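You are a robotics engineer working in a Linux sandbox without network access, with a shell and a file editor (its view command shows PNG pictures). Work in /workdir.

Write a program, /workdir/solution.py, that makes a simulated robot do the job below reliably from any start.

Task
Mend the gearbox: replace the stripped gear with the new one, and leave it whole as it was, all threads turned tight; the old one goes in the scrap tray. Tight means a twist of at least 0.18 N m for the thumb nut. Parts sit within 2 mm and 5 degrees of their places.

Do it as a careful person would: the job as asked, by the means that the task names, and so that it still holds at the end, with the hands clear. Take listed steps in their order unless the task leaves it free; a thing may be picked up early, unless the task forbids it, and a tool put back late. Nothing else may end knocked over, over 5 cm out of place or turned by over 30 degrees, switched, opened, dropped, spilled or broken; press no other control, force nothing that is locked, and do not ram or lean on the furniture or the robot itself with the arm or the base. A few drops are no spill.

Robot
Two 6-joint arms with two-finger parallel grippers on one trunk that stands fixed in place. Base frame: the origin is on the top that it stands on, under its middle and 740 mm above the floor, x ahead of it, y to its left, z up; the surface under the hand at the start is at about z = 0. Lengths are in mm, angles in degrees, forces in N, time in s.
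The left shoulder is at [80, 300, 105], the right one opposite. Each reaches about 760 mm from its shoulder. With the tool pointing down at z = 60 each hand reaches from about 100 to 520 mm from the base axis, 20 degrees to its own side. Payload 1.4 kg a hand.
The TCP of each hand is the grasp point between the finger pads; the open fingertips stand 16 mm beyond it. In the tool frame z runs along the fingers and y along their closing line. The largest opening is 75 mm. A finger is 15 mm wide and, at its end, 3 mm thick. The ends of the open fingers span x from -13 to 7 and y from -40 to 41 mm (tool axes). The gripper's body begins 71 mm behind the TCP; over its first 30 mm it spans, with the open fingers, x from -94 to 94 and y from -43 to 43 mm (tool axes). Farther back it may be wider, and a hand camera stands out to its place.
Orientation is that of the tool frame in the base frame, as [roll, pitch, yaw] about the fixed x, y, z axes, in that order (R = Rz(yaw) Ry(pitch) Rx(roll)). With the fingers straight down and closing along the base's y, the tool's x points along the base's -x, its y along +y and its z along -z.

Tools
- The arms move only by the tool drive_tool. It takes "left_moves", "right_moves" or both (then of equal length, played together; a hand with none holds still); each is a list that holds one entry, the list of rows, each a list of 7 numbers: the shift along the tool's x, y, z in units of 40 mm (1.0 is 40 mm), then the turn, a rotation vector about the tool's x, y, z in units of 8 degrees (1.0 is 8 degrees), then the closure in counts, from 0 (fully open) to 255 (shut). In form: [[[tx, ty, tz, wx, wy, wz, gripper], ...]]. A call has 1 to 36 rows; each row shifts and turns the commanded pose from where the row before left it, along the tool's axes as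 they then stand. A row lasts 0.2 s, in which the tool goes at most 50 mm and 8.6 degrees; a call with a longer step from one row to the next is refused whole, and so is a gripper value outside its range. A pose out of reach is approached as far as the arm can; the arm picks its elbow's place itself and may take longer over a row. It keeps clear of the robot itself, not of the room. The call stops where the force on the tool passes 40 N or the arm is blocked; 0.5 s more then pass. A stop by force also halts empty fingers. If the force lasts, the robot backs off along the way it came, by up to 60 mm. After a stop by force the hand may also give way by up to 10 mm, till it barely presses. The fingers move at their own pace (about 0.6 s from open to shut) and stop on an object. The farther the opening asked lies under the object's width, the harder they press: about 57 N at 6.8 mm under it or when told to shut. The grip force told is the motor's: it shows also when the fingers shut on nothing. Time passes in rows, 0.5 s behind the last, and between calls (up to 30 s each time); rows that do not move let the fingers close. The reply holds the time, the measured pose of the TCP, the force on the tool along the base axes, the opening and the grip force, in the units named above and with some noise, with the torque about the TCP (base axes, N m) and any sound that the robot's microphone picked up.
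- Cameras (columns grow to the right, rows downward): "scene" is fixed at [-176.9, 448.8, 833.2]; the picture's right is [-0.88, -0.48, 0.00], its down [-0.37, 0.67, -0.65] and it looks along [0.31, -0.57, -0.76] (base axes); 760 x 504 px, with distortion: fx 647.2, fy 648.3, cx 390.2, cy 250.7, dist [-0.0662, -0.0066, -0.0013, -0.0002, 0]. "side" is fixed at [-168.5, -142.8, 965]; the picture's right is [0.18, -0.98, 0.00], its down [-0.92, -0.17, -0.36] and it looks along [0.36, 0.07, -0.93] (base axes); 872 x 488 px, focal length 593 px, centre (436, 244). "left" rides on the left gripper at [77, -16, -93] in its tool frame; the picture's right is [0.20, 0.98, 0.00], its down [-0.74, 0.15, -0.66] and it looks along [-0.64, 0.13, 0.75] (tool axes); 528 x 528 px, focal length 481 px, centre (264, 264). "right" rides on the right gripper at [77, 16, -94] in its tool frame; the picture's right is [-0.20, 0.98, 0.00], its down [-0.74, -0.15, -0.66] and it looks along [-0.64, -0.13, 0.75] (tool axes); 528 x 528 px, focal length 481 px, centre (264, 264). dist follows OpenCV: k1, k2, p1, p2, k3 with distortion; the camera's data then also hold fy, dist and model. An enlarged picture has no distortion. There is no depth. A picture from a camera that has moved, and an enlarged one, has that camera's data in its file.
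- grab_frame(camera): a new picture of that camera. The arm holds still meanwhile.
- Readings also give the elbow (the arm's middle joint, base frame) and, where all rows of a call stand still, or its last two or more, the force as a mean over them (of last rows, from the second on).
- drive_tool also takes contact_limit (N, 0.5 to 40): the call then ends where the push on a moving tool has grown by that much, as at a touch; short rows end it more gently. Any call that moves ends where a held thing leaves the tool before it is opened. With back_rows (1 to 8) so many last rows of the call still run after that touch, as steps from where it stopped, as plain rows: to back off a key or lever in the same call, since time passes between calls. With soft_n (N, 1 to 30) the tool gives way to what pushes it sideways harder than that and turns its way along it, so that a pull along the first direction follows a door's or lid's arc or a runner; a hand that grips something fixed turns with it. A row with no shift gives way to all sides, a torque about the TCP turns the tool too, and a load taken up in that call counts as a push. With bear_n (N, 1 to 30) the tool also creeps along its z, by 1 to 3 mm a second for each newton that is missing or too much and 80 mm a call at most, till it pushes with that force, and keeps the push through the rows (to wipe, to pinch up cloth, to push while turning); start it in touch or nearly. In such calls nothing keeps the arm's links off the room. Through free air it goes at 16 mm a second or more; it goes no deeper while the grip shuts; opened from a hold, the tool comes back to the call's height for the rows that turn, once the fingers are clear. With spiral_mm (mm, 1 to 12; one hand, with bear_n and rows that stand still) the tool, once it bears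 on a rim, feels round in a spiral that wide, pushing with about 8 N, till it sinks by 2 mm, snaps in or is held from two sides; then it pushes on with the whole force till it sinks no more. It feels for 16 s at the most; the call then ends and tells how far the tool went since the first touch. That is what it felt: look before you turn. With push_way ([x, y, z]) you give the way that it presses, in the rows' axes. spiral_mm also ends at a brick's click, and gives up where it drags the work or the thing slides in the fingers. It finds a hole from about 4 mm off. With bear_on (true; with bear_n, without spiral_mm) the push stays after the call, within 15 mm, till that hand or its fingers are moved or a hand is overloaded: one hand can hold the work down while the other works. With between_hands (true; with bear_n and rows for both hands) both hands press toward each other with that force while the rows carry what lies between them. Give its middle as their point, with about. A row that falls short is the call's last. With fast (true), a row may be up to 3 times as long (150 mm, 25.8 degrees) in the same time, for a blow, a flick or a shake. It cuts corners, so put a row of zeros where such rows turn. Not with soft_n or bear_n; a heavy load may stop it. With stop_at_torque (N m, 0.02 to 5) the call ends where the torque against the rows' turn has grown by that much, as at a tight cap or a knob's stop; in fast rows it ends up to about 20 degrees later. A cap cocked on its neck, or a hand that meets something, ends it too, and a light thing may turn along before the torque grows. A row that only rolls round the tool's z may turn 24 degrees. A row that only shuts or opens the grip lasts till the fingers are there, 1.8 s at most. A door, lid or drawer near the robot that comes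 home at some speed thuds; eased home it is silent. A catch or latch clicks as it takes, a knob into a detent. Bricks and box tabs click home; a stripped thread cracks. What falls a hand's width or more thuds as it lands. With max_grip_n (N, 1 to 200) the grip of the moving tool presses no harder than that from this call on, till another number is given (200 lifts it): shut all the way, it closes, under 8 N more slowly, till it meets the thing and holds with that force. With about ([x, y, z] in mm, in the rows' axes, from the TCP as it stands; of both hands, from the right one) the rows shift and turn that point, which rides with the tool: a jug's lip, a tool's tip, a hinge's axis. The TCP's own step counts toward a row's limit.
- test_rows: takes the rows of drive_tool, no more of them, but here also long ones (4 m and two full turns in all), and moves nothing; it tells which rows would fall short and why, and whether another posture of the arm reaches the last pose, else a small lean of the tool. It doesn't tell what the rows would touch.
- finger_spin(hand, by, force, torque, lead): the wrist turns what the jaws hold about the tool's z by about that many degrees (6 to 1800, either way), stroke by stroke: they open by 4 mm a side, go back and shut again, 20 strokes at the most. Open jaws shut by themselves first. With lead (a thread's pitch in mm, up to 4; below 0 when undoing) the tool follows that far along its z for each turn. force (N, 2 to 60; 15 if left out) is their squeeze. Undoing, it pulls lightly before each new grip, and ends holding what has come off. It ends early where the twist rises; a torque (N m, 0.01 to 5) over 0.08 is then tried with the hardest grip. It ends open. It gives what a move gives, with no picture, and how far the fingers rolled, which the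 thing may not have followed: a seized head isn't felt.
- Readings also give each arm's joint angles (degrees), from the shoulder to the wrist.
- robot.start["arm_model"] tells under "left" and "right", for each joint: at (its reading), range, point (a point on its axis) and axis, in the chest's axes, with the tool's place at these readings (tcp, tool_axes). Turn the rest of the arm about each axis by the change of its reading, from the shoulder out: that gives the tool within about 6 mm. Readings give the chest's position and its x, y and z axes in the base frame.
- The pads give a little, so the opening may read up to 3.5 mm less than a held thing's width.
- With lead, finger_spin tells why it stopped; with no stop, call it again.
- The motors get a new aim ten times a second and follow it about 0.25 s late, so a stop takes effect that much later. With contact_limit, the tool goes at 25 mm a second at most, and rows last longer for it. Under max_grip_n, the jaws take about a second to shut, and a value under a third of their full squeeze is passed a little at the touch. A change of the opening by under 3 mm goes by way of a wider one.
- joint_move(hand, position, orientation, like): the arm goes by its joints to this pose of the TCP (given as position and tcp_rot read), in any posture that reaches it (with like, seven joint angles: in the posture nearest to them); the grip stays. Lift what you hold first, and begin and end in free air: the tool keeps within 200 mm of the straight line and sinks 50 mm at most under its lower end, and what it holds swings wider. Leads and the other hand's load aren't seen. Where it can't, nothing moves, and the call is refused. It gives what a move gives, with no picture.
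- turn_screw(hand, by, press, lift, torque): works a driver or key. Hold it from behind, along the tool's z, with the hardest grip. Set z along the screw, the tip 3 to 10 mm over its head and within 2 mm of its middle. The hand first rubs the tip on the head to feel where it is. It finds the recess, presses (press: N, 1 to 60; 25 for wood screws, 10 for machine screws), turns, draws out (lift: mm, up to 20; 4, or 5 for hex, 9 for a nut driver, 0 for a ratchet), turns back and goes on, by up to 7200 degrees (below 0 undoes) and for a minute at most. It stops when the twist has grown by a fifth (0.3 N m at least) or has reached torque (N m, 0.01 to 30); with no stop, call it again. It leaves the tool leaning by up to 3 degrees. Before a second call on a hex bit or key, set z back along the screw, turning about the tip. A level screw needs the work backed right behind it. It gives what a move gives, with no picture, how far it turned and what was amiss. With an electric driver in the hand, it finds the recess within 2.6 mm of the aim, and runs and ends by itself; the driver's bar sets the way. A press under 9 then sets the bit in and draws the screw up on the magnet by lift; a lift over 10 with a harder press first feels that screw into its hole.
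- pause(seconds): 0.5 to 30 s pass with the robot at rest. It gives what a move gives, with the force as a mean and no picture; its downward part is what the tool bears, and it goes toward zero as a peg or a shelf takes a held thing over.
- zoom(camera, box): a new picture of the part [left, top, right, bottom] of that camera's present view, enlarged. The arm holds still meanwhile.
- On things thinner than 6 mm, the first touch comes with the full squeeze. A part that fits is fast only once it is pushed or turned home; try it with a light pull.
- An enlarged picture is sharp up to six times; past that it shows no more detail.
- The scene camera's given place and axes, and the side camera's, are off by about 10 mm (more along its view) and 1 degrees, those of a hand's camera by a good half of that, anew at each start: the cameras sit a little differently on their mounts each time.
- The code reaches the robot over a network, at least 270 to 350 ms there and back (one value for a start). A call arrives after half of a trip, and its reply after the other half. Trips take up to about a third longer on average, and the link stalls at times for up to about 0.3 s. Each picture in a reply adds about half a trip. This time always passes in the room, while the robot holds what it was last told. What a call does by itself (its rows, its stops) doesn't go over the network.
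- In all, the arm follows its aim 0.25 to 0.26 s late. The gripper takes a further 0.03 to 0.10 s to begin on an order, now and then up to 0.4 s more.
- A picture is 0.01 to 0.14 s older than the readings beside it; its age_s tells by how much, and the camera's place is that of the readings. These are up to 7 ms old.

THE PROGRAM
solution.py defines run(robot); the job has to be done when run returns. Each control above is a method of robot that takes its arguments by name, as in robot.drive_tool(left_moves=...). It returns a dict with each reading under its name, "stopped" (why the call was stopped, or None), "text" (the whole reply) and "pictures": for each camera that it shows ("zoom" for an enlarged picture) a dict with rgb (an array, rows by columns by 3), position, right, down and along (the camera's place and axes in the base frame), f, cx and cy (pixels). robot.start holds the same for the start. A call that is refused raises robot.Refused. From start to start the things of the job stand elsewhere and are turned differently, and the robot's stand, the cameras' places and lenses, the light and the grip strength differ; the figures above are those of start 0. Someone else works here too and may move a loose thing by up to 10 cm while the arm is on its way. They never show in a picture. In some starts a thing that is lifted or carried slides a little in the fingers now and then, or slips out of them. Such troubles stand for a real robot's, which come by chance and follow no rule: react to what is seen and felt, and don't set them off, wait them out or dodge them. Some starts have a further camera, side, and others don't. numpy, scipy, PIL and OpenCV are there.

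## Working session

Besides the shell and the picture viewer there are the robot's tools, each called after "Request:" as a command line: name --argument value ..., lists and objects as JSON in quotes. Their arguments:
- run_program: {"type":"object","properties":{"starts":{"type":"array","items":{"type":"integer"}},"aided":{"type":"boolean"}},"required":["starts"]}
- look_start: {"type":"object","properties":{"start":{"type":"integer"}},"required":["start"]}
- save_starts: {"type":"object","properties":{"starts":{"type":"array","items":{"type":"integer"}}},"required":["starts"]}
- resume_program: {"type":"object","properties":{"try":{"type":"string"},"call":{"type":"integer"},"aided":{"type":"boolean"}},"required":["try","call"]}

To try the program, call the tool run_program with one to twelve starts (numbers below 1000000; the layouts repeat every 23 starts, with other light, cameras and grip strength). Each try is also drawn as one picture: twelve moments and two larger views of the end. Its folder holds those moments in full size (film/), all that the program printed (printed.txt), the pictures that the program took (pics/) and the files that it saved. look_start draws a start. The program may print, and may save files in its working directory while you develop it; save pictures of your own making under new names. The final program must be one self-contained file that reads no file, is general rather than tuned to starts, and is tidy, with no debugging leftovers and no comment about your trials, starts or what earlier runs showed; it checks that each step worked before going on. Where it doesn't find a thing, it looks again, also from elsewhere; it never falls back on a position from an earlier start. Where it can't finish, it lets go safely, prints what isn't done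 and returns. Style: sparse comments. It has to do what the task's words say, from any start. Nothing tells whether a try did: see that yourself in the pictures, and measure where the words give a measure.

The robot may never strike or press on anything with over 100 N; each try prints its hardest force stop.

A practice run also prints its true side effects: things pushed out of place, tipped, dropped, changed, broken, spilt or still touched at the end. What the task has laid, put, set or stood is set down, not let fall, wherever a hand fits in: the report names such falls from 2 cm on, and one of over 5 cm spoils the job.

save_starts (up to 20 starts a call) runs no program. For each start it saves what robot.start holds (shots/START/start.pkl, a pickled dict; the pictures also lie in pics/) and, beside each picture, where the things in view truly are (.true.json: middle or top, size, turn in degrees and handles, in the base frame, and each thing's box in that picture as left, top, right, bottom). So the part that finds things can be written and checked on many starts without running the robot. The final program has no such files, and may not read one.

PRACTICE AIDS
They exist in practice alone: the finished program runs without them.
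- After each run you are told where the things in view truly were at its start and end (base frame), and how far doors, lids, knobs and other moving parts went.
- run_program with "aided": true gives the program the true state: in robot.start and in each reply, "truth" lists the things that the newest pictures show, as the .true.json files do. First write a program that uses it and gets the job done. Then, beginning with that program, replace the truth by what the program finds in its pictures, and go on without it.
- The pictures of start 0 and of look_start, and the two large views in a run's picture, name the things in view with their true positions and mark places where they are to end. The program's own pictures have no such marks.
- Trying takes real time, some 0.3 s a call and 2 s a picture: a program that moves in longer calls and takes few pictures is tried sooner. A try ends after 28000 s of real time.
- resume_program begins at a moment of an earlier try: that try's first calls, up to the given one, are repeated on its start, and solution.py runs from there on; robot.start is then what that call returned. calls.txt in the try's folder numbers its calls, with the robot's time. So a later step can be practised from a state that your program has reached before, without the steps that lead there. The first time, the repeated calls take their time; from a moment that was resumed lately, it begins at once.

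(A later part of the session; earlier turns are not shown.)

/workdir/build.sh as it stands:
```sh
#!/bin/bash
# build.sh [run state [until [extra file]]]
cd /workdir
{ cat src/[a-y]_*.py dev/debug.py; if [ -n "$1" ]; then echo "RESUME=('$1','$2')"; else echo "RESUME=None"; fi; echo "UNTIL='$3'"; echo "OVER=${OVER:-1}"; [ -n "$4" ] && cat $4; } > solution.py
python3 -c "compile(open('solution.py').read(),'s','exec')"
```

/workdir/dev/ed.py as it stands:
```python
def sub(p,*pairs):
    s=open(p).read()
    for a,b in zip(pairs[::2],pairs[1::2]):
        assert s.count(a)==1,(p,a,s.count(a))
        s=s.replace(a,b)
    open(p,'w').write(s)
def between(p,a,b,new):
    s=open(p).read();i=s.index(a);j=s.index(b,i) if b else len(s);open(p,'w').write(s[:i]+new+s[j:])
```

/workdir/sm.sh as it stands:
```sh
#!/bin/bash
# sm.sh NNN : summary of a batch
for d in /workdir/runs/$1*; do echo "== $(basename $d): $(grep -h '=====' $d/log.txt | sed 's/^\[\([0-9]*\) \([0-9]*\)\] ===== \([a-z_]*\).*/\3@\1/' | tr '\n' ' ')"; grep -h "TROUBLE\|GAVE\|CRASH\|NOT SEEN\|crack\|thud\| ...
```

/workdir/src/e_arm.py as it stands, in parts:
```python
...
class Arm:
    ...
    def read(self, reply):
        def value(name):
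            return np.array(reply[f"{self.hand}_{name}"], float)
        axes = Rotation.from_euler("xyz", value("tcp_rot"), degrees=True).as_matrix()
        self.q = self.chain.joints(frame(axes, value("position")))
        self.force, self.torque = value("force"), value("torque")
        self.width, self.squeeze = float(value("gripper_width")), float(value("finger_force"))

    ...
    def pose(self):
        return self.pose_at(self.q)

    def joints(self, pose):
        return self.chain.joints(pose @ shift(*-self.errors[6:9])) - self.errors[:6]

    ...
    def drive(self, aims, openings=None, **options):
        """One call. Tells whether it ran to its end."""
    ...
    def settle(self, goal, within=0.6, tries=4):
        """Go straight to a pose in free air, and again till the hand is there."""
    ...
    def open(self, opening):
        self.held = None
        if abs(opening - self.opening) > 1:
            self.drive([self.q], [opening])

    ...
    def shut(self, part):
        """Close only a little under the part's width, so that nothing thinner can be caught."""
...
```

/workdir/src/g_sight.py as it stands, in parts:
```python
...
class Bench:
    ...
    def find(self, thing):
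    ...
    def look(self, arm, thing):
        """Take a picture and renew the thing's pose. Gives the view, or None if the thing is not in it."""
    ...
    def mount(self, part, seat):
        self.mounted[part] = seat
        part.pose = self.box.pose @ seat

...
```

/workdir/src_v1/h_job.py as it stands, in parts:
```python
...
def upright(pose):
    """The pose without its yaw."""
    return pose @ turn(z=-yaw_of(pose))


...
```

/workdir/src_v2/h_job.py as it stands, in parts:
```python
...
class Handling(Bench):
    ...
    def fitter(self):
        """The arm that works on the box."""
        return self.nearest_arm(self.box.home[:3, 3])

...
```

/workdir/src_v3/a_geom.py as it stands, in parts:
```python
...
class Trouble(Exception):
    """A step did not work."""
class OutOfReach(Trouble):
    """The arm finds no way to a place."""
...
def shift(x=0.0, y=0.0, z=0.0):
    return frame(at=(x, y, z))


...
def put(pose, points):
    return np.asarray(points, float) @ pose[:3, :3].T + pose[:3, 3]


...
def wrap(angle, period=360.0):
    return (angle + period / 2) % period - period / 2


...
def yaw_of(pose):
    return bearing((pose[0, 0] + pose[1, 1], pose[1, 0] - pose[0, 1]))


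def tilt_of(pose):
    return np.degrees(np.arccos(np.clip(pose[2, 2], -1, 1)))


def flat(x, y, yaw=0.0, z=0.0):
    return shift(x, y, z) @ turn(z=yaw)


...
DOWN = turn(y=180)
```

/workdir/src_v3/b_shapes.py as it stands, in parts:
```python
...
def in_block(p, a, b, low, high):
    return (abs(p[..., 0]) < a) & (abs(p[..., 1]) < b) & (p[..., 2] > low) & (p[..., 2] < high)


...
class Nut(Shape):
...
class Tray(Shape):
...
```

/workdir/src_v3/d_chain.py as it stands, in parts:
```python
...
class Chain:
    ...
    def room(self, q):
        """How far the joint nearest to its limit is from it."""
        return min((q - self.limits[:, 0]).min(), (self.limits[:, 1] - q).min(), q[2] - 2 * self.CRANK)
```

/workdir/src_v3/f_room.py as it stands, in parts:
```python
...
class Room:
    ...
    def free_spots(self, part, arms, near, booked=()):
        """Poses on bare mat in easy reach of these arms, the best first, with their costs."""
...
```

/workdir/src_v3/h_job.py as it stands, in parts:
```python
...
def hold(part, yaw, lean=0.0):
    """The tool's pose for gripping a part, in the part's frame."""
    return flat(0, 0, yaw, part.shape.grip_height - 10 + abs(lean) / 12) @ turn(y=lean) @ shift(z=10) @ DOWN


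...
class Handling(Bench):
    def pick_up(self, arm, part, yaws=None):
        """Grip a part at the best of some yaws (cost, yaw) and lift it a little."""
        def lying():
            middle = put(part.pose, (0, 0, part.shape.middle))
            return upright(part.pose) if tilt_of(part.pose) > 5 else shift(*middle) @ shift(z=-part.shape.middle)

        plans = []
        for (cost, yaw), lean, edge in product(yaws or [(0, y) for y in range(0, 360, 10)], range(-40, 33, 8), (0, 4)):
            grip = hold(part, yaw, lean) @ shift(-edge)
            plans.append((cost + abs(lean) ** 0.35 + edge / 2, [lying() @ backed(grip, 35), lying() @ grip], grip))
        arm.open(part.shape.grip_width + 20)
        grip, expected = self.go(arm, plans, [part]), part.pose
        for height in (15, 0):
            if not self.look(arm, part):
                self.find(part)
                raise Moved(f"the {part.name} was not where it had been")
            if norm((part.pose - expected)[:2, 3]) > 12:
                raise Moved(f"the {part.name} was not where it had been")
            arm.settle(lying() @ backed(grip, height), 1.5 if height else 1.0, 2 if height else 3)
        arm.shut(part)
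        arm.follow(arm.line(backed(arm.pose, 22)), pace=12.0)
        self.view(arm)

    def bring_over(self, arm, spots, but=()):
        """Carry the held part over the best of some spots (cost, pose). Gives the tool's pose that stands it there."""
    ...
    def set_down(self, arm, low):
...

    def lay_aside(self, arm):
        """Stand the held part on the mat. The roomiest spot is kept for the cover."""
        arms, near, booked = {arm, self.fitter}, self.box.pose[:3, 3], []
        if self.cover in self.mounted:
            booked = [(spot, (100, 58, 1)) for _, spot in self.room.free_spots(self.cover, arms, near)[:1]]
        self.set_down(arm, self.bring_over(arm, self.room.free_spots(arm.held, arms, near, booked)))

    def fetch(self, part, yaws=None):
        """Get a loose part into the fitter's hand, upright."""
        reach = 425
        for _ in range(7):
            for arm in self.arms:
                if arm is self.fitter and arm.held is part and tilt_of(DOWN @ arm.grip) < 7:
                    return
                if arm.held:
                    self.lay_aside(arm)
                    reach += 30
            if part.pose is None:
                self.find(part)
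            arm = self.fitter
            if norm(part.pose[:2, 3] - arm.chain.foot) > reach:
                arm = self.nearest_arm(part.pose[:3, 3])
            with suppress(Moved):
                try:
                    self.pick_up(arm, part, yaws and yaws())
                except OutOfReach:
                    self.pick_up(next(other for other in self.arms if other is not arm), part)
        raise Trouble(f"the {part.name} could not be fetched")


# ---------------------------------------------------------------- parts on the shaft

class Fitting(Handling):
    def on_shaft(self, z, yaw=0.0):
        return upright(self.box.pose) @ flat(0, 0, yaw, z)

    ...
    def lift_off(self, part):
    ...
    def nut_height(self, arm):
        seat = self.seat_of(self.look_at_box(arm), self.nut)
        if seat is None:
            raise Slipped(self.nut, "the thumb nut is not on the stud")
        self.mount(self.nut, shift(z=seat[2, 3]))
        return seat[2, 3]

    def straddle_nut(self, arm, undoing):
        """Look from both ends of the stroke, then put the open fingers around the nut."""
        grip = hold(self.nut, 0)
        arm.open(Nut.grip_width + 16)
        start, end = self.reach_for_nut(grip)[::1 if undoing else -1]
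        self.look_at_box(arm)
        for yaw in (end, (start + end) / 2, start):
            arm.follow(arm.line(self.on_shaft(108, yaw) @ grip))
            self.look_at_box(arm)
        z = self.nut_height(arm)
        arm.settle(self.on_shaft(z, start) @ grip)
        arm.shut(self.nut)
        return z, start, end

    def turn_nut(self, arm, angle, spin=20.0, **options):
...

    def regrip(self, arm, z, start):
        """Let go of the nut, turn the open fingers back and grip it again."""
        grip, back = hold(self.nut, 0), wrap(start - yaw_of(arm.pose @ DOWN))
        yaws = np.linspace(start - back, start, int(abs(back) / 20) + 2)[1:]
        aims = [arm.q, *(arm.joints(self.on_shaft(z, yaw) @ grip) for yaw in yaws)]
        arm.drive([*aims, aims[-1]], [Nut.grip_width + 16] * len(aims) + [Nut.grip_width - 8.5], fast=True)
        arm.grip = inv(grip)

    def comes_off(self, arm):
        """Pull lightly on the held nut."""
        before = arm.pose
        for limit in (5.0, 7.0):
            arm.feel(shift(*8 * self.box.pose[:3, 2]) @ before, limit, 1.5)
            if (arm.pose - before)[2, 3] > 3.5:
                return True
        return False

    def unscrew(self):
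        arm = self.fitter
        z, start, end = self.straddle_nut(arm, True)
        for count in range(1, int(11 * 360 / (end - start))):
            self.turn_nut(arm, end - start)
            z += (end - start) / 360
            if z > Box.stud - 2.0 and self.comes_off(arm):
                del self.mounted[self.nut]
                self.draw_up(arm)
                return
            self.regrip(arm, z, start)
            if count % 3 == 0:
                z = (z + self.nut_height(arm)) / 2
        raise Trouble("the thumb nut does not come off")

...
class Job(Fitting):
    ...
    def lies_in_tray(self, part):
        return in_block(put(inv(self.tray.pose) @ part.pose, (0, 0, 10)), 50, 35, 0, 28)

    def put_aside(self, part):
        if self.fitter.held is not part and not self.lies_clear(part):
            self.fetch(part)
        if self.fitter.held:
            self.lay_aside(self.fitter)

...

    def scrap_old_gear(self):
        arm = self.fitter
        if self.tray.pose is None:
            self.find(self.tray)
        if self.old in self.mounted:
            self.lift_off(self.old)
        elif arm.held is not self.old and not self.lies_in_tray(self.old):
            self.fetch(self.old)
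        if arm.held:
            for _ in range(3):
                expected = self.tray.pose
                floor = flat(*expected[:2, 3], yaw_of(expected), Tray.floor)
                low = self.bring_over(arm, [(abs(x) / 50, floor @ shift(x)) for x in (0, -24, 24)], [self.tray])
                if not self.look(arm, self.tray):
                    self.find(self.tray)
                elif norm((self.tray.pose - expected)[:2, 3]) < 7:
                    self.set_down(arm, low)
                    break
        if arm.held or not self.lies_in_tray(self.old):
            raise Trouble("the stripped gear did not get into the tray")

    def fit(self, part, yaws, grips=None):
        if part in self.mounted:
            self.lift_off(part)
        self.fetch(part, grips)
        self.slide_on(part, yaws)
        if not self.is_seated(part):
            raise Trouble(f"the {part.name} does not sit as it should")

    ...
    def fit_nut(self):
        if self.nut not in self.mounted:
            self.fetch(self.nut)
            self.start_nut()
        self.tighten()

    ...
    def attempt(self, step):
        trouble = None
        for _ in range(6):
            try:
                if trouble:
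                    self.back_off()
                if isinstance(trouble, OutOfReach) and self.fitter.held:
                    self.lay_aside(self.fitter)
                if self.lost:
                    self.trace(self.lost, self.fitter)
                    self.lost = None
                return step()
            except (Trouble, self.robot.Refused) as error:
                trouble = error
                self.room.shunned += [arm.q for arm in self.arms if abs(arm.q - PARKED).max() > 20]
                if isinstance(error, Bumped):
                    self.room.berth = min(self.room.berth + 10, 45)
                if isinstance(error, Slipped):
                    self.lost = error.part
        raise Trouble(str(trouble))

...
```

```bash
cd /workdir && cat > /tmp/e.py <<'E'
exec(open('dev/ed.py').read())
p='src/h_job.py'
sub(p,'''        z = self.nut_height(arm)
        arm.settle(self.on_shaft(z, start) @ grip)
        arm.shut(self.nut)
        return z, start, end
''','''        return self.grip_nut(arm, self.nut_height(arm), start), start, end

    def grip_nut(self, arm, z, yaw):
        self.mount(self.nut, shift(z=z))
        arm.settle(self.on_shaft(z, yaw) @ hold(self.nut, 0), 1.0, 3)
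        arm.shut(self.nut)
        return z
''','''            self.regrip(arm, z, start)
            if count % 3 == 0:
                z = (z + self.nut_height(arm)) / 2
''','''            z = self.regrip(arm, z, start, count % 3 == 0)
''','''            self.regrip(arm, z, start)
            if count % 3 == 0 or not free:
                z = (z + self.nut_height(arm)) / 2
''','''            z = self.regrip(arm, z, start, count % 3 == 0 or not free)
''','''                self.regrip(arm, z, start)
        raise''','''                z = self.regrip(arm, z, start, False)
        raise''',
'''            if not self.look(arm, part):
                self.find(part)
''','''            if not self.look(arm, part):
                self.room.shunned.append(arm.q)
                self.find(part)
''')
between(p,'    def regrip(','    def comes_off(','''    def regrip(self, arm, z, start, look):
        """Let go of the nut, turn the open fingers back and grip it again. Gives its height."""
        arm.open(Nut.grip_width + 16)
        back = wrap(start - yaw_of(arm.pose @ DOWN))
        yaws = np.linspace(start - back, start, int(abs(back) / 20) + 2)[1:]
        arm.drive([arm.joints(self.on_shaft(z, yaw) @ hold(self.nut, 0)) for yaw in yaws], fast=True)
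        return self.grip_nut(arm, (z + self.nut_height(arm)) / 2 if look else z, start)

''')
between(p,'    def lay_aside(','# ---------------------------------------------------------------- parts on the shaft','''    def lay_aside(self, arm, taker=None):
        """Stand the held part on the mat, in the taker's reach. The roomiest spot is kept for the cover."""
        near, booked = self.box.pose[:3, 3], []
        if self.cover in self.mounted:
            booked = [(spot, (100, 58, 1)) for _, spot in self.room.free_spots(self.cover, [self.fitter], near)[:1]]
        spots = self.room.free_spots(arm.held, {arm, taker or self.fitter}, near, booked)
        self.set_down(arm, self.bring_over(arm, spots))

    def arms_for(self, thing, favourite, reach=425):
        """The arms that may get to a thing, the likelier one first."""
        away = {arm: norm(thing.pose[:2, 3] - arm.chain.foot) for arm in self.arms}
        order = sorted(self.arms, key=lambda arm: 0 if arm is favourite and away[arm] < reach else away[arm])
        return order[:1] + [arm for arm in order[1:] if away[arm] < 560]

    def fetch(self, taker, part, yaws=None):
        """Get a loose part into the taker's hand, upright. The other hand may have to bring it nearer."""
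        reach = 425
        for _ in range(8):
            if taker.held is part and tilt_of(DOWN @ taker.grip) < 7:
                return
            for arm in self.arms:
                if arm.held:
                    self.lay_aside(arm, taker)
                    reach += 30
            if part.pose is None:
                self.find(part)
            with suppress(Moved):
                for arm in self.arms_for(part, taker, reach):
                    with suppress(OutOfReach):
                        self.pick_up(arm, part, yaws() if yaws and arm is taker else None)
                        break
                else:
                    raise OutOfReach(f"no hand gets to the {part.name}")
        raise Trouble(f"the {part.name} could not be fetched")


''')
between(p,'    def scrap_old_gear(','    def fit(','''    def put_in_tray(self, arm):
        for _ in range(3):
            self.fetch(arm, self.old)
            expected = self.tray.pose
            floor = flat(*expected[:2, 3], yaw_of(expected), Tray.floor)
            low = self.bring_over(arm, [(abs(x) / 50, floor @ shift(x)) for x in (0, -24, 24)], [self.tray])
            if not self.look(arm, self.tray):
                self.find(self.tray)
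            elif norm((self.tray.pose - expected)[:2, 3]) < 7:
                self.set_down(arm, low)
                return

    def scrap_old_gear(self):
        if self.tray.pose is None:
            self.find(self.tray)
        if self.old in self.mounted:
            self.lift_off(self.old)
        for arm in self.arms_for(self.tray, self.fitter, 440):
            if not self.lies_in_tray(self.old):
                with suppress(OutOfReach):
                    self.put_in_tray(arm)
        if not self.lies_in_tray(self.old):
            raise OutOfReach("the stripped gear did not get into the tray")

''')
sub(p,'''            self.fetch(part)
        if''','''            self.fetch(self.fitter, part)
        if''','self.fetch(part, grips)','self.fetch(self.fitter, part, grips)','self.fetch(self.nut)','self.fetch(self.fitter, self.nut)',
'''        return in_block(put(inv(self.tray.pose) @ part.pose, (0, 0, 10)), 50, 35, 0, 28)''',
'''        return part in self.room.lying() and in_block(put(inv(self.tray.pose) @ part.pose, (0, 0, 10)), 50, 35, 0, 28)''',
'''                if isinstance(trouble, OutOfReach) and self.fitter.held:
                    self.lay_aside(self.fitter)
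''','''                for arm in self.arms:
                    if arm.held and isinstance(trouble, OutOfReach):
                        self.lay_aside(arm, arm)
''')
E
python3 /tmp/e.py; OVER=0 ./build.sh
```

```text
(no output)
```

Request:
run_program --starts '[20,15,16,2,4,6,7,9,10,12,13,19]'

```text
start 20: the program ran to its end; ended at 661 s after 445 calls; force stops 0; side effects: none; picture: runs/027_start20/film.png
truly, at the start (base frame, mm): wrist gearbox middle [188.0, 3.0, 46.0], turned -136.0 degrees; steel pinion middle [213.0, 27.0, 56.0], turned -121.0 degrees; output gear middle [155.0, -29.0, 56.0], turned -127.0 degrees; new gear middle [110.0, -163.0, 10.0], turned 65.0 degrees; clear cover middle [188.0, 3.0, 76.0], turned -136.0 degrees; thumb nut middle [188.0, 3.0, 93.0], turned -136.0 degrees; stripped gear middle [188.0, 3.0, 56.0], turned -136.0 degrees; scrap tray top [210.0, 380.0, 4.0], turned -90.0 degrees; parts bin middle [525.0, -310.0, 63.0], turned -90.0 degrees; scrap tray middle [210.0, 380.0, 15.0], turned -90.0 degrees; spacer sleeve middle [260.0, 490.0, 15.0], turned -80.0 degrees; lid middle [525.0, 440.0, 153.0], turned -80.0 degrees; leaflet middle [440.0, 67.0, 133.0], turned -103.0 degrees; penetrating oil can middle [525.0, 440.0, 81.0], turned -80.0 degrees; parts bin middle [525.0, -690.0, 63.0], turned -87.0 degrees
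truly, at the end (base frame, mm): wrist gearbox middle [182.0, 6.0, 46.0], turned -141.0 degrees; steel pinion middle [210.0, 29.0, 56.0], turned -124.0 degrees; output gear middle [147.0, -22.0, 56.0], turned -132.0 degrees; new gear middle [183.0, 7.0, 56.0], turned 174.0 degrees; clear cover middle [183.0, 7.0, 76.0], turned -141.0 degrees; thumb nut middle [182.0, 6.0, 93.0], turned -93.0 degrees; stripped gear middle [212.0, 374.0, 14.0], turned -50.0 degrees; scrap tray top [210.0, 380.0, 4.0], turned -90.0 degrees; scrap tray middle [210.0, 380.0, 15.0], turned -90.0 degrees; spacer sleeve middle [260.0, 490.0, 15.0], turned -80.0 degrees; lid middle [525.0, 440.0, 153.0], turned -80.0 degrees; penetrating oil can middle [525.0, 440.0, 81.0], turned -80.0 degrees; parts bin middle [525.0, -310.0, 63.0], turned -90.0 degrees; knurled nut middle [245.0, -758.0, 7.0], turned -90.0 degrees; leaflet middle [440.0, 67.0, 133.0], turned -103.0 degrees; knurled nut middle [245.0, -814.0, 7.0], turned -90.0 degrees

start 15: the program ran to its end; ended at 627 s after 394 calls; force stops 0; side effects: none; picture: runs/027_start15/film.png
truly, at the start (base frame, mm): wrist gearbox middle [134.0, 120.0, 46.0], turned -9.0 degrees; steel pinion middle [99.0, 126.0, 56.0], turned 6.0 degrees; output gear middle [179.0, 113.0, 56.0], turned 0.0 degrees; new gear middle [155.0, -113.0, 10.0], turned -144.0 degrees; clear cover middle [134.0, 120.0, 76.0], turned -9.0 degrees; thumb nut middle [134.0, 120.0, 93.0], turned -9.0 degrees; stripped gear middle [134.0, 120.0, 56.0], turned -9.0 degrees; scrap tray top [210.0, 380.0, 4.0], turned -90.0 degrees; lid middle [525.0, 440.0, 153.0], turned -80.0 degrees; parts bin middle [525.0, -310.0, 63.0], turned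 -90.0 degrees; penetrating oil can middle [525.0, 440.0, 81.0], turned -80.0 degrees; spacer sleeve middle [260.0, 490.0, 15.0], turned -80.0 degrees; scrap tray middle [210.0, 380.0, 15.0], turned -90.0 degrees; leaflet middle [405.0, 98.0, 133.0], turned -84.0 degrees; parts bin middle [525.0, -690.0, 63.0], turned -87.0 degrees
truly, at the end (base frame, mm): wrist gearbox middle [134.0, 120.0, 46.0], turned -10.0 degrees; steel pinion middle [99.0, 126.0, 56.0], turned 5.0 degrees; output gear middle [179.0, 112.0, 56.0], turned 0.0 degrees; new gear middle [134.0, 120.0, 56.0], turned -123.0 degrees; clear cover middle [134.0, 120.0, 76.0], turned -10.0 degrees; thumb nut middle [134.0, 120.0, 93.0], turned 59.0 degrees; stripped gear middle [210.0, 380.0, 14.0], turned 130.0 degrees; scrap tray top [210.0, 380.0, 4.0], turned -90.0 degrees; scrap tray middle [210.0, 380.0, 15.0], turned -90.0 degrees; spacer sleeve middle [260.0, 490.0, 15.0], turned -80.0 degrees; lid middle [525.0, 440.0, 153.0], turned -80.0 degrees; penetrating oil can middle [525.0, 440.0, 81.0], turned -80.0 degrees; parts bin middle [525.0, -310.0, 63.0], turned -90.0 degrees; knurled nut middle [245.0, -758.0, 7.0], turned -90.0 degrees; leaflet middle [410.0, 100.0, 133.0], turned -85.0 degrees; knurled nut middle [245.0, -814.0, 7.0], turned -90.0 degrees

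start 16: the program ran to its end; ended at 636 s after 427 calls; force stops 0; side effects: none; picture: runs/027_start16/film.png
truly, at the start (base frame, mm): wrist gearbox middle [152.0, 20.0, 46.0], turned -90.0 degrees; steel pinion middle [153.0, 55.0, 56.0], turned -75.0 degrees; output gear middle [152.0, -25.0, 56.0], turned -81.0 degrees; new gear middle [220.0, -157.0, 10.0], turned -98.0 degrees; clear cover middle [152.0, 20.0, 76.0], turned -90.0 degrees; thumb nut middle [152.0, 20.0, 93.0], turned -90.0 degrees; stripped gear middle [152.0, 20.0, 56.0], turned -90.0 degrees; scrap tray top [210.0, 380.0, 4.0], turned -90.0 degrees; parts bin middle [525.0, -310.0, 63.0], turned -90.0 degrees; scrap tray middle [210.0, 380.0, 15.0], turned -90.0 degrees; leaflet middle [430.0, 132.0, 133.0], turned -87.0 degrees; spacer sleeve middle [260.0, 490.0, 15.0], turned -80.0 degrees; lid middle [525.0, 440.0, 153.0], turned -80.0 degrees; penetrating oil can middle [525.0, 440.0, 81.0], turned -80.0 degrees; parts bin middle [525.0, -690.0, 63.0], turned -87.0 degrees
truly, at the end (base frame, mm): wrist gearbox middle [153.0, 20.0, 46.0], turned -90.0 degrees; steel pinion middle [153.0, 56.0, 56.0], turned -75.0 degrees; output gear middle [152.0, -25.0, 56.0], turned -82.0 degrees; new gear middle [153.0, 20.0, 56.0], turned 180.0 degrees; clear cover middle [153.0, 20.0, 76.0], turned -90.0 degrees; thumb nut middle [153.0, 20.0, 93.0], turned -46.0 degrees; stripped gear middle [211.0, 385.0, 14.0], turned -27.0 degrees; scrap tray top [210.0, 380.0, 4.0], turned -90.0 degrees; scrap tray middle [210.0, 380.0, 15.0], turned -90.0 degrees; spacer sleeve middle [260.0, 490.0, 15.0], turned -80.0 degrees; lid middle [525.0, 440.0, 153.0],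 turned -80.0 degrees; penetrating oil can middle [525.0, 440.0, 81.0], turned -80.0 degrees; parts bin middle [525.0, -310.0, 63.0], turned -90.0 degrees; leaflet middle [430.0, 132.0, 133.0], turned -87.0 degrees; knurled nut middle [245.0, -758.0, 7.0], turned -90.0 degrees; knurled nut middle [245.0, -814.0, 7.0], turned -90.0 degrees

start 2: the program ran to its end; ended at 596 s after 396 calls; force stops 0; side effects: none; picture: runs/027_start2/film.png
truly, at the start (base frame, mm): wrist gearbox middle [269.0, -161.0, 46.0], turned -116.0 degrees; steel pinion middle [285.0, -130.0, 56.0], turned -101.0 degrees; output gear middle [249.0, -202.0, 56.0], turned -107.0 degrees; new gear middle [21.0, -167.0, 10.0], turned -23.0 degrees; clear cover middle [269.0, -161.0, 76.0], turned -116.0 degrees; thumb nut middle [269.0, -161.0, 93.0], turned -116.0 degrees; stripped gear middle [269.0, -161.0, 56.0], turned -116.0 degrees; scrap tray top [210.0, 180.0, 4.0], turned -90.0 degrees; lid middle [525.0, 240.0, 153.0], turned -80.0 degrees; penetrating oil can middle [525.0, 240.0, 81.0], turned -80.0 degrees; spacer sleeve middle [260.0, 290.0, 15.0], turned -80.0 degrees; leaflet middle [520.0, -112.0, 133.0], turned -83.0 degrees; scrap tray middle [210.0, 180.0, 15.0], turned -90.0 degrees; parts bin middle [525.0, -510.0, 63.0], turned -90.0 degrees
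truly, at the end (base frame, mm): wrist gearbox middle [269.0, -161.0, 46.0], turned -116.0 degrees; steel pinion middle [285.0, -130.0, 56.0], turned -101.0 degrees; output gear middle [249.0, -202.0, 56.0], turned -107.0 degrees; new gear middle [269.0, -161.0, 56.0], turned -117.0 degrees; clear cover middle [269.0, -161.0, 76.0], turned -116.0 degrees; thumb nut middle [269.0, -161.0, 93.0], turned -82.0 degrees; stripped gear middle [216.0, 182.0, 14.0], turned -33.0 degrees; scrap tray top [210.0, 180.0, 4.0], turned -90.0 degrees; spacer sleeve middle [260.0, 290.0, 15.0], turned -80.0 degrees; scrap tray middle [210.0, 180.0, 15.0], turned -90.0 degrees; parts bin middle [525.0, -510.0, 63.0], turned -90.0 degrees; lid middle [525.0, 240.0, 153.0], turned -80.0 degrees; penetrating oil can middle [525.0, 240.0, 81.0], turned -80.0 degrees; leaflet middle [520.0, -112.0, 133.0], turned -83.0 degrees

start 4: the program ran to its end; ended at 586 s after 409 calls; force stops 0; side effects: none; picture: runs/027_start4/film.png
truly, at the start (base frame, mm): wrist gearbox middle [265.0, -46.0, 46.0], turned -71.0 degrees; steel pinion middle [253.0, -12.0, 56.0], turned -56.0 degrees; output gear middle [279.0, -89.0, 56.0], turned -62.0 degrees; new gear middle [180.0, -217.0, 10.0], turned 105.0 degrees; clear cover middle [265.0, -46.0, 76.0], turned -71.0 degrees; thumb nut middle [265.0, -46.0, 93.0], turned -71.0 degrees; stripped gear middle [265.0, -46.0, 56.0], turned -71.0 degrees; scrap tray top [210.0, 180.0, 4.0], turned -90.0 degrees; lid middle [525.0, 240.0, 153.0], turned -80.0 degrees; leaflet middle [500.0, -134.0, 133.0], turned -94.0 degrees; penetrating oil can middle [525.0, 240.0, 81.0], turned -80.0 degrees; spacer sleeve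 middle [260.0, 290.0, 15.0], turned -80.0 degrees; scrap tray middle [210.0, 180.0, 15.0], turned -90.0 degrees; parts bin middle [525.0, -510.0, 63.0], turned -90.0 degrees
truly, at the end (base frame, mm): wrist gearbox middle [265.0, -46.0, 46.0], turned -71.0 degrees; steel pinion middle [253.0, -12.0, 56.0], turned -56.0 degrees; output gear middle [279.0, -89.0, 56.0], turned -62.0 degrees; new gear middle [264.0, -46.0, 56.0], turned 131.0 degrees; clear cover middle [264.0, -46.0, 76.0], turned -71.0 degrees; thumb nut middle [265.0, -46.0, 93.0], turned -15.0 degrees; stripped gear middle [205.0, 180.0, 14.0], turned 31.0 degrees; scrap tray top [210.0, 180.0, 4.0], turned -90.0 degrees; spacer sleeve middle [260.0, 290.0, 15.0], turned -80.0 degrees; scrap tray middle [210.0, 180.0, 15.0], turned -90.0 degrees; parts bin middle [525.0, -510.0, 63.0], turned -90.0 degrees; lid middle [525.0, 240.0, 153.0], turned -80.0 degrees; penetrating oil can middle [525.0, 240.0, 81.0], turned -80.0 degrees; leaflet middle [500.0, -134.0, 133.0], turned -94.0 degrees

start 6: the program ran to its end; ended at 618 s after 423 calls; force stops 0; side effects: none; picture: runs/027_start6/film.png
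truly, at the start (base frame, mm): wrist gearbox middle [193.0, -111.0, 46.0], turned -90.0 degrees; steel pinion middle [193.0, -75.0, 56.0], turned -75.0 degrees; output gear middle [193.0, -156.0, 56.0], turned -81.0 degrees; new gear middle [32.0, -151.0, 10.0], turned -60.0 degrees; clear cover middle [193.0, -111.0, 76.0], turned -90.0 degrees; thumb nut middle [193.0, -111.0, 93.0], turned -90.0 degrees; stripped gear middle [193.0, -111.0, 56.0], turned -90.0 degrees; scrap tray top [210.0, 180.0, 4.0], turned -90.0 degrees; lid middle [525.0, 240.0, 153.0], turned -80.0 degrees; penetrating oil can middle [525.0, 240.0, 81.0], turned -80.0 degrees; spacer sleeve middle [260.0, 290.0, 15.0], turned -80.0 degrees; parts bin middle [525.0, -510.0, 63.0], turned -90.0 degrees; scrap tray middle [210.0, 180.0, 15.0], turned -90.0 degrees; leaflet middle [406.0, -81.0, 133.0], turned -96.0 degrees
truly, at the end (base frame, mm): wrist gearbox middle [193.0, -111.0, 46.0], turned -90.0 degrees; steel pinion middle [193.0, -75.0, 56.0], turned -75.0 degrees; output gear middle [193.0, -156.0, 56.0], turned -81.0 degrees; new gear middle [193.0, -111.0, 56.0], turned -67.0 degrees; clear cover middle [193.0, -111.0, 76.0], turned -90.0 degrees; thumb nut middle [193.0, -111.0, 93.0], turned -30.0 degrees; stripped gear middle [213.0, 177.0, 14.0], turned -128.0 degrees; scrap tray top [210.0, 180.0, 4.0], turned -90.0 degrees; spacer sleeve middle [260.0, 290.0, 15.0], turned -80.0 degrees; scrap tray middle [210.0, 180.0, 15.0], turned -90.0 degrees; parts bin middle [525.0, -510.0, 63.0], turned -90.0 degrees; lid middle [525.0, 240.0, 153.0], turned -80.0 degrees; penetrating oil can middle [525.0, 240.0, 81.0], turned -80.0 degrees; leaflet middle [406.0, -81.0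, 133.0], turned -96.0 degrees

start 7: the program ran to its end; ended at 700 s after 448 calls; force stops 0; side effects: none; picture: runs/027_start7/film.png
truly, at the start (base frame, mm): wrist gearbox middle [206.0, -102.0, 46.0], turned -20.0 degrees; steel pinion middle [173.0, -89.0, 56.0], turned -5.0 degrees; output gear middle [249.0, -117.0, 56.0], turned -11.0 degrees; new gear middle [229.0, -250.0, 10.0], turned 95.0 degrees; clear cover middle [206.0, -102.0, 76.0], turned -20.0 degrees; thumb nut middle [206.0, -102.0, 93.0], turned -20.0 degrees; stripped gear middle [206.0, -102.0, 56.0], turned -20.0 degrees; scrap tray top [210.0, 130.0, 4.0], turned -90.0 degrees; lid middle [525.0, 190.0, 153.0], turned -80.0 degrees; penetrating oil can middle [525.0, 190.0, 81.0], turned -80.0 degrees; spacer sleeve middle [260.0, 240.0, 15.0], turned -80.0 degrees; leaflet middle [476.0, -196.0, 133.0], turned -92.0 degrees; scrap tray middle [210.0, 130.0, 15.0], turned -90.0 degrees; parts bin middle [525.0, -560.0, 63.0], turned -90.0 degrees; parts bin middle [525.0, 680.0, 63.0], turned -93.0 degrees
truly, at the end (base frame, mm): wrist gearbox middle [206.0, -101.0, 46.0], turned -21.0 degrees; steel pinion middle [173.0, -89.0, 56.0], turned -5.0 degrees; output gear middle [248.0, -118.0, 56.0], turned -12.0 degrees; new gear middle [206.0, -102.0, 56.0], turned -110.0 degrees; clear cover middle [206.0, -102.0, 76.0], turned -21.0 degrees; thumb nut middle [206.0, -101.0, 93.0], turned 27.0 degrees; stripped gear middle [206.0, 133.0, 14.0], turned -70.0 degrees; scrap tray top [210.0, 130.0, 4.0], turned -90.0 degrees; spacer sleeve middle [260.0, 240.0, 15.0], turned -80.0 degrees; scrap tray middle [210.0, 130.0, 15.0], turned -90.0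 degrees; leaflet middle [476.0, -196.0, 133.0], turned -92.0 degrees; parts bin middle [525.0, -560.0, 63.0], turned -90.0 degrees; lid middle [525.0, 190.0, 153.0], turned -80.0 degrees; penetrating oil can middle [525.0, 190.0, 81.0], turned -80.0 degrees; parts bin middle [525.0, 680.0, 63.0], turned -93.0 degrees

start 9: the program ran to its end; ended at 526 s after 356 calls; force stops 0; side effects: none; picture: runs/027_start9/film.png
truly, at the start (base frame, mm): wrist gearbox middle [171.0, -123.0, 46.0], turned -101.0 degrees; steel pinion middle [178.0, -89.0, 56.0], turned -86.0 degrees; output gear middle [162.0, -168.0, 56.0], turned -92.0 degrees; new gear middle [288.0, -278.0, 10.0], turned -74.0 degrees; clear cover middle [171.0, -123.0, 76.0], turned -101.0 degrees; thumb nut middle [171.0, -123.0, 93.0], turned -101.0 degrees; stripped gear middle [171.0, -123.0, 56.0], turned -101.0 degrees; scrap tray top [210.0, 130.0, 4.0], turned -90.0 degrees; lid middle [525.0, 190.0, 153.0], turned -80.0 degrees; penetrating oil can middle [525.0, 190.0, 81.0], turned -80.0 degrees; leaflet middle [520.0, -168.0, 133.0], turned -89.0 degrees; spacer sleeve middle [260.0, 240.0, 15.0], turned -80.0 degrees; scrap tray middle [210.0, 130.0, 15.0], turned -90.0 degrees; parts bin middle [525.0, -560.0, 63.0], turned -90.0 degrees; parts bin middle [525.0, 680.0, 63.0], turned -93.0 degrees
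truly, at the end (base frame, mm): wrist gearbox middle [171.0, -123.0, 46.0], turned -101.0 degrees; steel pinion middle [178.0, -88.0, 56.0], turned -86.0 degrees; output gear middle [162.0, -168.0, 56.0], turned -92.0 degrees; new gear middle [171.0, -123.0, 56.0], turned -124.0 degrees; clear cover middle [171.0, -124.0, 76.0], turned -101.0 degrees; thumb nut middle [171.0, -123.0, 93.0], turned -43.0 degrees; scrap tray top [210.0, 130.0, 4.0], turned -90.0 degrees; spacer sleeve middle [260.0, 240.0, 15.0], turned -80.0 degrees; scrap tray middle [210.0, 130.0, 15.0], turned -90.0 degrees; parts bin middle [525.0, -560.0, 63.0], turned -90.0 degrees; lid middle [525.0, 190.0, 153.0], turned -80.0 degrees; penetrating oil can middle [525.0, 190.0, 81.0], turned -80.0 degrees; leaflet middle [520.0, -168.0, 133.0], turned -89.0 degrees; parts bin middle [525.0, 680.0, 63.0], turned -93.0 degrees

start 10: the program ran to its end; ended at 631 s after 413 calls; force stops 0; side effects: none; picture: runs/027_start10/film.png
truly, at the start (base frame, mm): wrist gearbox middle [153.0, -51.0, 46.0], turned -82.0 degrees; steel pinion middle [148.0, -16.0, 56.0], turned -67.0 degrees; output gear middle [160.0, -96.0, 56.0], turned -73.0 degrees; new gear middle [299.0, -227.0, 10.0], turned -145.0 degrees; clear cover middle [153.0, -51.0, 76.0], turned -82.0 degrees; thumb nut middle [153.0, -51.0, 93.0], turned -82.0 degrees; stripped gear middle [153.0, -51.0, 56.0], turned -82.0 degrees; scrap tray top [210.0, 180.0, 4.0], turned -90.0 degrees; lid middle [525.0, 240.0, 153.0], turned -80.0 degrees; penetrating oil can middle [525.0, 240.0, 81.0], turned -80.0 degrees; spacer sleeve middle [260.0, 290.0, 15.0], turned -80.0 degrees; leaflet middle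 [469.0, -149.0, 133.0], turned -91.0 degrees; scrap tray middle [210.0, 180.0, 15.0], turned -90.0 degrees; parts bin middle [525.0, -510.0, 63.0], turned -90.0 degrees
truly, at the end (base frame, mm): wrist gearbox middle [153.0, -51.0, 46.0], turned -82.0 degrees; steel pinion middle [148.0, -16.0, 56.0], turned -67.0 degrees; output gear middle [159.0, -96.0, 56.0], turned -73.0 degrees; new gear middle [153.0, -51.0, 56.0], turned 98.0 degrees; clear cover middle [152.0, -51.0, 76.0], turned -82.0 degrees; thumb nut middle [153.0, -51.0, 93.0], turned -30.0 degrees; stripped gear middle [211.0, 174.0, 14.0], turned 71.0 degrees; scrap tray top [210.0, 180.0, 4.0], turned -90.0 degrees; spacer sleeve middle [260.0, 290.0, 15.0], turned -80.0 degrees; scrap tray middle [210.0, 180.0, 15.0], turned -90.0 degrees; parts bin middle [525.0, -510.0, 63.0], turned -90.0 degrees; lid middle [525.0, 240.0, 153.0], turned -80.0 degrees; penetrating oil can middle [525.0, 240.0, 81.0], turned -80.0 degrees; leaflet middle [469.0, -149.0, 133.0], turned -91.0 degrees

start 12: the program ran to its end; ended at 669 s after 445 calls; force stops 1, the hardest at 40 N; side effects: none; picture: runs/027_start12/film.png
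truly, at the start (base frame, mm): wrist gearbox middle [142.0, -23.0, 46.0], turned -122.0 degrees; steel pinion middle [160.0, 7.0, 56.0], turned -107.0 degrees; output gear middle [118.0, -61.0, 56.0], turned -113.0 degrees; new gear middle [3.0, -175.0, 10.0], turned 126.0 degrees; clear cover middle [142.0, -23.0, 76.0], turned -122.0 degrees; thumb nut middle [142.0, -23.0, 93.0], turned -122.0 degrees; stripped gear middle [142.0, -23.0, 56.0], turned -122.0 degrees; scrap tray top [210.0, 180.0, 4.0], turned -90.0 degrees; leaflet middle [495.0, -205.0, 133.0], turned -93.0 degrees; lid middle [525.0, 240.0, 153.0], turned -80.0 degrees; penetrating oil can middle [525.0, 240.0, 81.0], turned -80.0 degrees; spacer sleeve middle [260.0, 290.0, 15.0], turned -80.0 degrees; scrap tray middle [210.0, 180.0, 15.0], turned -90.0 degrees; parts bin middle [525.0, -510.0, 63.0], turned -90.0 degrees
truly, at the end (base frame, mm): wrist gearbox middle [137.0, -19.0, 46.0], turned -127.0 degrees; steel pinion middle [159.0, 9.0, 56.0], turned -109.0 degrees; output gear middle [110.0, -56.0, 56.0], turned -117.0 degrees; new gear middle [137.0, -20.0, 56.0], turned 97.0 degrees; clear cover middle [137.0, -19.0, 76.0], turned -127.0 degrees; thumb nut middle [137.0, -19.0, 93.0], turned -99.0 degrees; stripped gear middle [208.0, 178.0, 14.0], turned -68.0 degrees; scrap tray top [210.0, 180.0, 4.0], turned -90.0 degrees; spacer sleeve middle [260.0, 290.0, 15.0], turned -80.0 degrees; scrap tray middle [210.0, 180.0, 15.0], turned -90.0 degrees; parts bin middle [525.0, -510.0, 63.0], turned -90.0 degrees; lid middle [525.0, 240.0, 153.0], turned -80.0 degrees; leaflet middle [495.0, -205.0, 133.0], turned -93.0 degrees; penetrating oil can middle [525.0, 240.0, 81.0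], turned -80.0 degrees

start 13: the program ran to its end; ended at 582 s after 384 calls; force stops 0; side effects: none; picture: runs/027_start13/film.png
truly, at the start (base frame, mm): wrist gearbox middle [209.0, -120.0, 46.0], turned -70.0 degrees; steel pinion middle [197.0, -87.0, 56.0], turned -55.0 degrees; output gear middle [224.0, -163.0, 56.0], turned -61.0 degrees; new gear middle [98.0, -18.0, 10.0], turned -32.0 degrees; clear cover middle [209.0, -120.0, 76.0], turned -70.0 degrees; thumb nut middle [209.0, -120.0, 93.0], turned -70.0 degrees; stripped gear middle [209.0, -120.0, 56.0], turned -70.0 degrees; scrap tray top [210.0, 180.0, 4.0], turned -90.0 degrees; lid middle [525.0, 240.0, 153.0], turned -80.0 degrees; penetrating oil can middle [525.0, 240.0, 81.0], turned -80.0 degrees; leaflet middle [445.0, -194.0, 133.0], turned -81.0 degrees; spacer sleeve middle [260.0, 290.0, 15.0], turned -80.0 degrees; scrap tray middle [210.0, 180.0, 15.0], turned -90.0 degrees; parts bin middle [525.0, -510.0, 63.0], turned -90.0 degrees
truly, at the end (base frame, mm): wrist gearbox middle [209.0, -120.0, 46.0], turned -71.0 degrees; steel pinion middle [197.0, -86.0, 56.0], turned -56.0 degrees; output gear middle [224.0, -162.0, 56.0], turned -62.0 degrees; new gear middle [209.0, -120.0, 56.0], turned -71.0 degrees; clear cover middle [209.0, -120.0, 76.0], turned -71.0 degrees; thumb nut middle [209.0, -120.0, 93.0], turned -14.0 degrees; stripped gear middle [210.0, 187.0, 14.0], turned -48.0 degrees; scrap tray top [210.0, 180.0, 4.0], turned -90.0 degrees; spacer sleeve middle [260.0, 290.0, 15.0], turned -80.0 degrees; scrap tray middle [210.0, 180.0, 15.0], turned -90.0 degrees; leaflet middle [445.0, -194.0, 133.0], turned -81.0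 degrees; parts bin middle [525.0, -510.0, 63.0], turned -90.0 degrees; lid middle [525.0, 240.0, 153.0], turned -80.0 degrees; penetrating oil can middle [525.0, 240.0, 81.0], turned -80.0 degrees

start 19: the program ran to its end; ended at 604 s after 388 calls; force stops 0; side effects: none; picture: runs/027_start19/film.png
truly, at the start (base frame, mm): wrist gearbox middle [174.0, 165.0, 46.0], turned -87.0 degrees; steel pinion middle [172.0, 200.0, 56.0], turned -72.0 degrees; output gear middle [177.0, 120.0, 56.0], turned -78.0 degrees; new gear middle [79.0, -65.0, 10.0], turned 60.0 degrees; clear cover middle [174.0, 165.0, 76.0], turned -87.0 degrees; thumb nut middle [174.0, 165.0, 93.0], turned -87.0 degrees; stripped gear middle [174.0, 165.0, 56.0], turned -87.0 degrees; scrap tray top [210.0, 380.0, 4.0], turned -90.0 degrees; parts bin middle [525.0, -310.0, 63.0], turned -90.0 degrees; scrap tray middle [210.0, 380.0, 15.0], turned -90.0 degrees; spacer sleeve middle [260.0, 490.0, 15.0], turned -80.0 degrees; lid middle [525.0, 440.0, 153.0], turned -80.0 degrees; penetrating oil can middle [525.0, 440.0, 81.0], turned -80.0 degrees; leaflet middle [446.0, 65.0, 133.0], turned -87.0 degrees
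truly, at the end (base frame, mm): wrist gearbox middle [174.0, 165.0, 46.0], turned -87.0 degrees; steel pinion middle [172.0, 201.0, 56.0], turned -71.0 degrees; output gear middle [177.0, 120.0, 56.0], turned -78.0 degrees; new gear middle [174.0, 165.0, 56.0], turned 139.0 degrees; clear cover middle [174.0, 165.0, 76.0], turned -86.0 degrees; thumb nut middle [174.0, 165.0, 93.0], turned 107.0 degrees; stripped gear middle [209.0, 381.0, 14.0], turned -32.0 degrees; scrap tray middle [210.0, 380.0, 15.0], turned -90.0 degrees; spacer sleeve middle [260.0, 490.0, 15.0], turned -80.0 degrees; lid middle [525.0, 440.0, 153.0], turned -80.0 degrees; penetrating oil can middle [525.0, 440.0, 81.0], turned -80.0 degrees; parts bin middle [525.0, -310.0, 63.0], turned -90.0 degrees; knurled nut middle [245.0, -758.0, 7.0], turned -90.0 degrees; knurled nut middle [245.0, -814.0, 7.0], turned -90.0 degrees; leaflet middle [446.0, 65.0, 133.0], turned -87.0 degrees; parts bin middle [525.0, -690.0, 63.0], turned -87.0 degrees
```

```bash
cd /workdir; ./sm.sh 027 8; cat runs/027_start19/printed.txt | tail -5
```

```text
== 027_start10: survey@0 remove_nut@22 remove_cover@115 scrap_old_gear@135 fit_new_gear@218 fit_cover@254 fit_nut@278 check_box@404 clear_hands@410 end@413 
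[178 282] TROUBLE Moved the stripped gear was not where it had been pick_up<fetch<put_in_tray<scrap_old_gear
   T0.133 T0.213 T0.253 T0.313 
== 027_start12: survey@0 remove_nut@22 remove_cover@123 scrap_old_gear@143 fit_new_gear@223 fit_cover@263 fit_nut@303 check_box@436 clear_hands@442 end@445 
[183 285] TROUBLE Moved the stripped gear was not where it had been pick_up<fetch<put_in_tray<scrap_old_gear
[187 293] TROUBLE Moved the stripped gear was not where it had been pick_up<fetch<put_in_tray<scrap_old_gear
[196 307] TROUBLE Bumped the left arm was stopped: stopped in row 1 (left hand): the force on the tool passed its limit at 40 N (the reading
   W64.3 W80.4 W80.3 W80.6 T0.1 T0.137 T0.23 T0.263 T0.247 T0.32 T0.377 
== 027_start13: survey@0 remove_nut@22 remove_cover@120 scrap_old_gear@140 fit_new_gear@195 fit_cover@228 fit_nut@250 check_box@375 clear_hands@381 end@384 
   T0.127 T0.18 T0.26 T0.307 
== 027_start15: survey@0 remove_nut@22 remove_cover@120 scrap_old_gear@141 fit_new_gear@170 fit_cover@220 fit_nut@258 check_box@385 clear_hands@391 end@394 
   W91.1 W91.2 W91.3 W91.2 W79.8 T0.18 T0.213 T0.227 T0.3 T0.367 
== 027_start16: survey@0 remove_nut@22 remove_cover@121 scrap_old_gear@141 fit_new_gear@172 fit_cover@239 fit_nut@271 check_box@418 clear_hands@424 end@427 
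[210 320] TROUBLE Moved the new gear was not where it had been pick_up<fetch<fit<fit_new_gear
[225 333] TROUBLE Bumped the left arm was stopped: out of reach drive<follow<travel<approach<go<go_to_box
   T0.133 T0.213 T0.24 T0.273 T0.217 T0.367 T0.453 
== 027_start19: survey@0 remove_nut@22 remove_cover@124 scrap_old_gear@145 fit_new_gear@174 fit_cover@216 fit_nut@242 check_box@379 clear_hands@385 end@388 
[191 299] TROUBLE Moved the new gear was not where it had been pick_up<fetch<fit<fit_new_gear
   W71.4 T0.16 T0.227 T0.23 T0.27 T0.36 
== 027_start2: survey@0 remove_nut@22 remove_cover@120 scrap_old_gear@139 fit_new_gear@201 fit_cover@235 fit_nut@263 check_box@387 clear_hands@393 end@396 
[180 279] TROUBLE Moved the stripped gear was not where it had been pick_up<fetch<put_in_tray<scrap_old_gear
   W69.1 T0.15 T0.187 T0.26 T0.287 
== 027_start20: survey@0 remove_nut@26 remove_cover@130 scrap_old_gear@149 fit_new_gear@229 fit_cover@270 fit_nut@301 check_box@436 clear_hands@442 end@445 
[190 293] TROUBLE Moved the stripped gear was not where it had been pick_up<fetch<put_in_tray<scrap_old_gear
[275 397] TROUBLE Moved the cover was not where it had been pick_up<fetch<fit<fit_cover
   W65.7 T0.137 T0.187 T0.18 T0.243 T0.253 T0.407 
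== 027_start4: survey@0 remove_nut@22 remove_cover@116 scrap_old_gear@138 fit_new_gear@194 fit_cover@237 fit_nut@268 check_box@400 clear_hands@406 end@409 
   W80.5 W80.4 T0.15 T0.183 T0.233 T0.283 T0.387 
== 027_start6: survey@0 remove_nut@22 remove_cover@124 scrap_old_gear@144 fit_new_gear@201 fit_cover@252 fit_nut@294 check_box@414 clear_hands@420 end@423 
[221 316] TROUBLE Slipped the new gear slipped out of the fingers drive<follow<pick_up<fetch<fit
   W91.5 W91.4 W80.6 T0.16 T0.207 T0.257 T0.313 
== 027_start7: survey@0 remove_nut@22 remove_cover@123 scrap_old_gear@145 fit_new_gear@206 fit_cover@262 fit_nut@307 check_box@439 clear_hands@445 end@448 
[187 305] TROUBLE Moved the stripped gear was not where it had been pick_up<fetch<put_in_tray<scrap_old_gear
[230 357] TROUBLE Slipped the new gear slipped out of the fingers drive<follow<travel<approach<go
[273 414] TROUBLE Slipped the cover slipped out of the fingers drive<follow<pick_up<fetch<fit
[274 416] TROUBLE Bumped the right arm was stopped: stopped in row 2 (right hand): the held thing left the tool; the commanded pose is now t
   W80.4 T0.12 T0.17 T0.21 T0.287 T0.33 
== 027_start9: survey@0 remove_nut@22 remove_cover@115 scrap_old_gear@135 fit_new_gear@175 fit_cover@206 fit_nut@228 check_box@347 clear_hands@353 end@356 
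   T0.177 T0.223 T0.28 T0.35 
```

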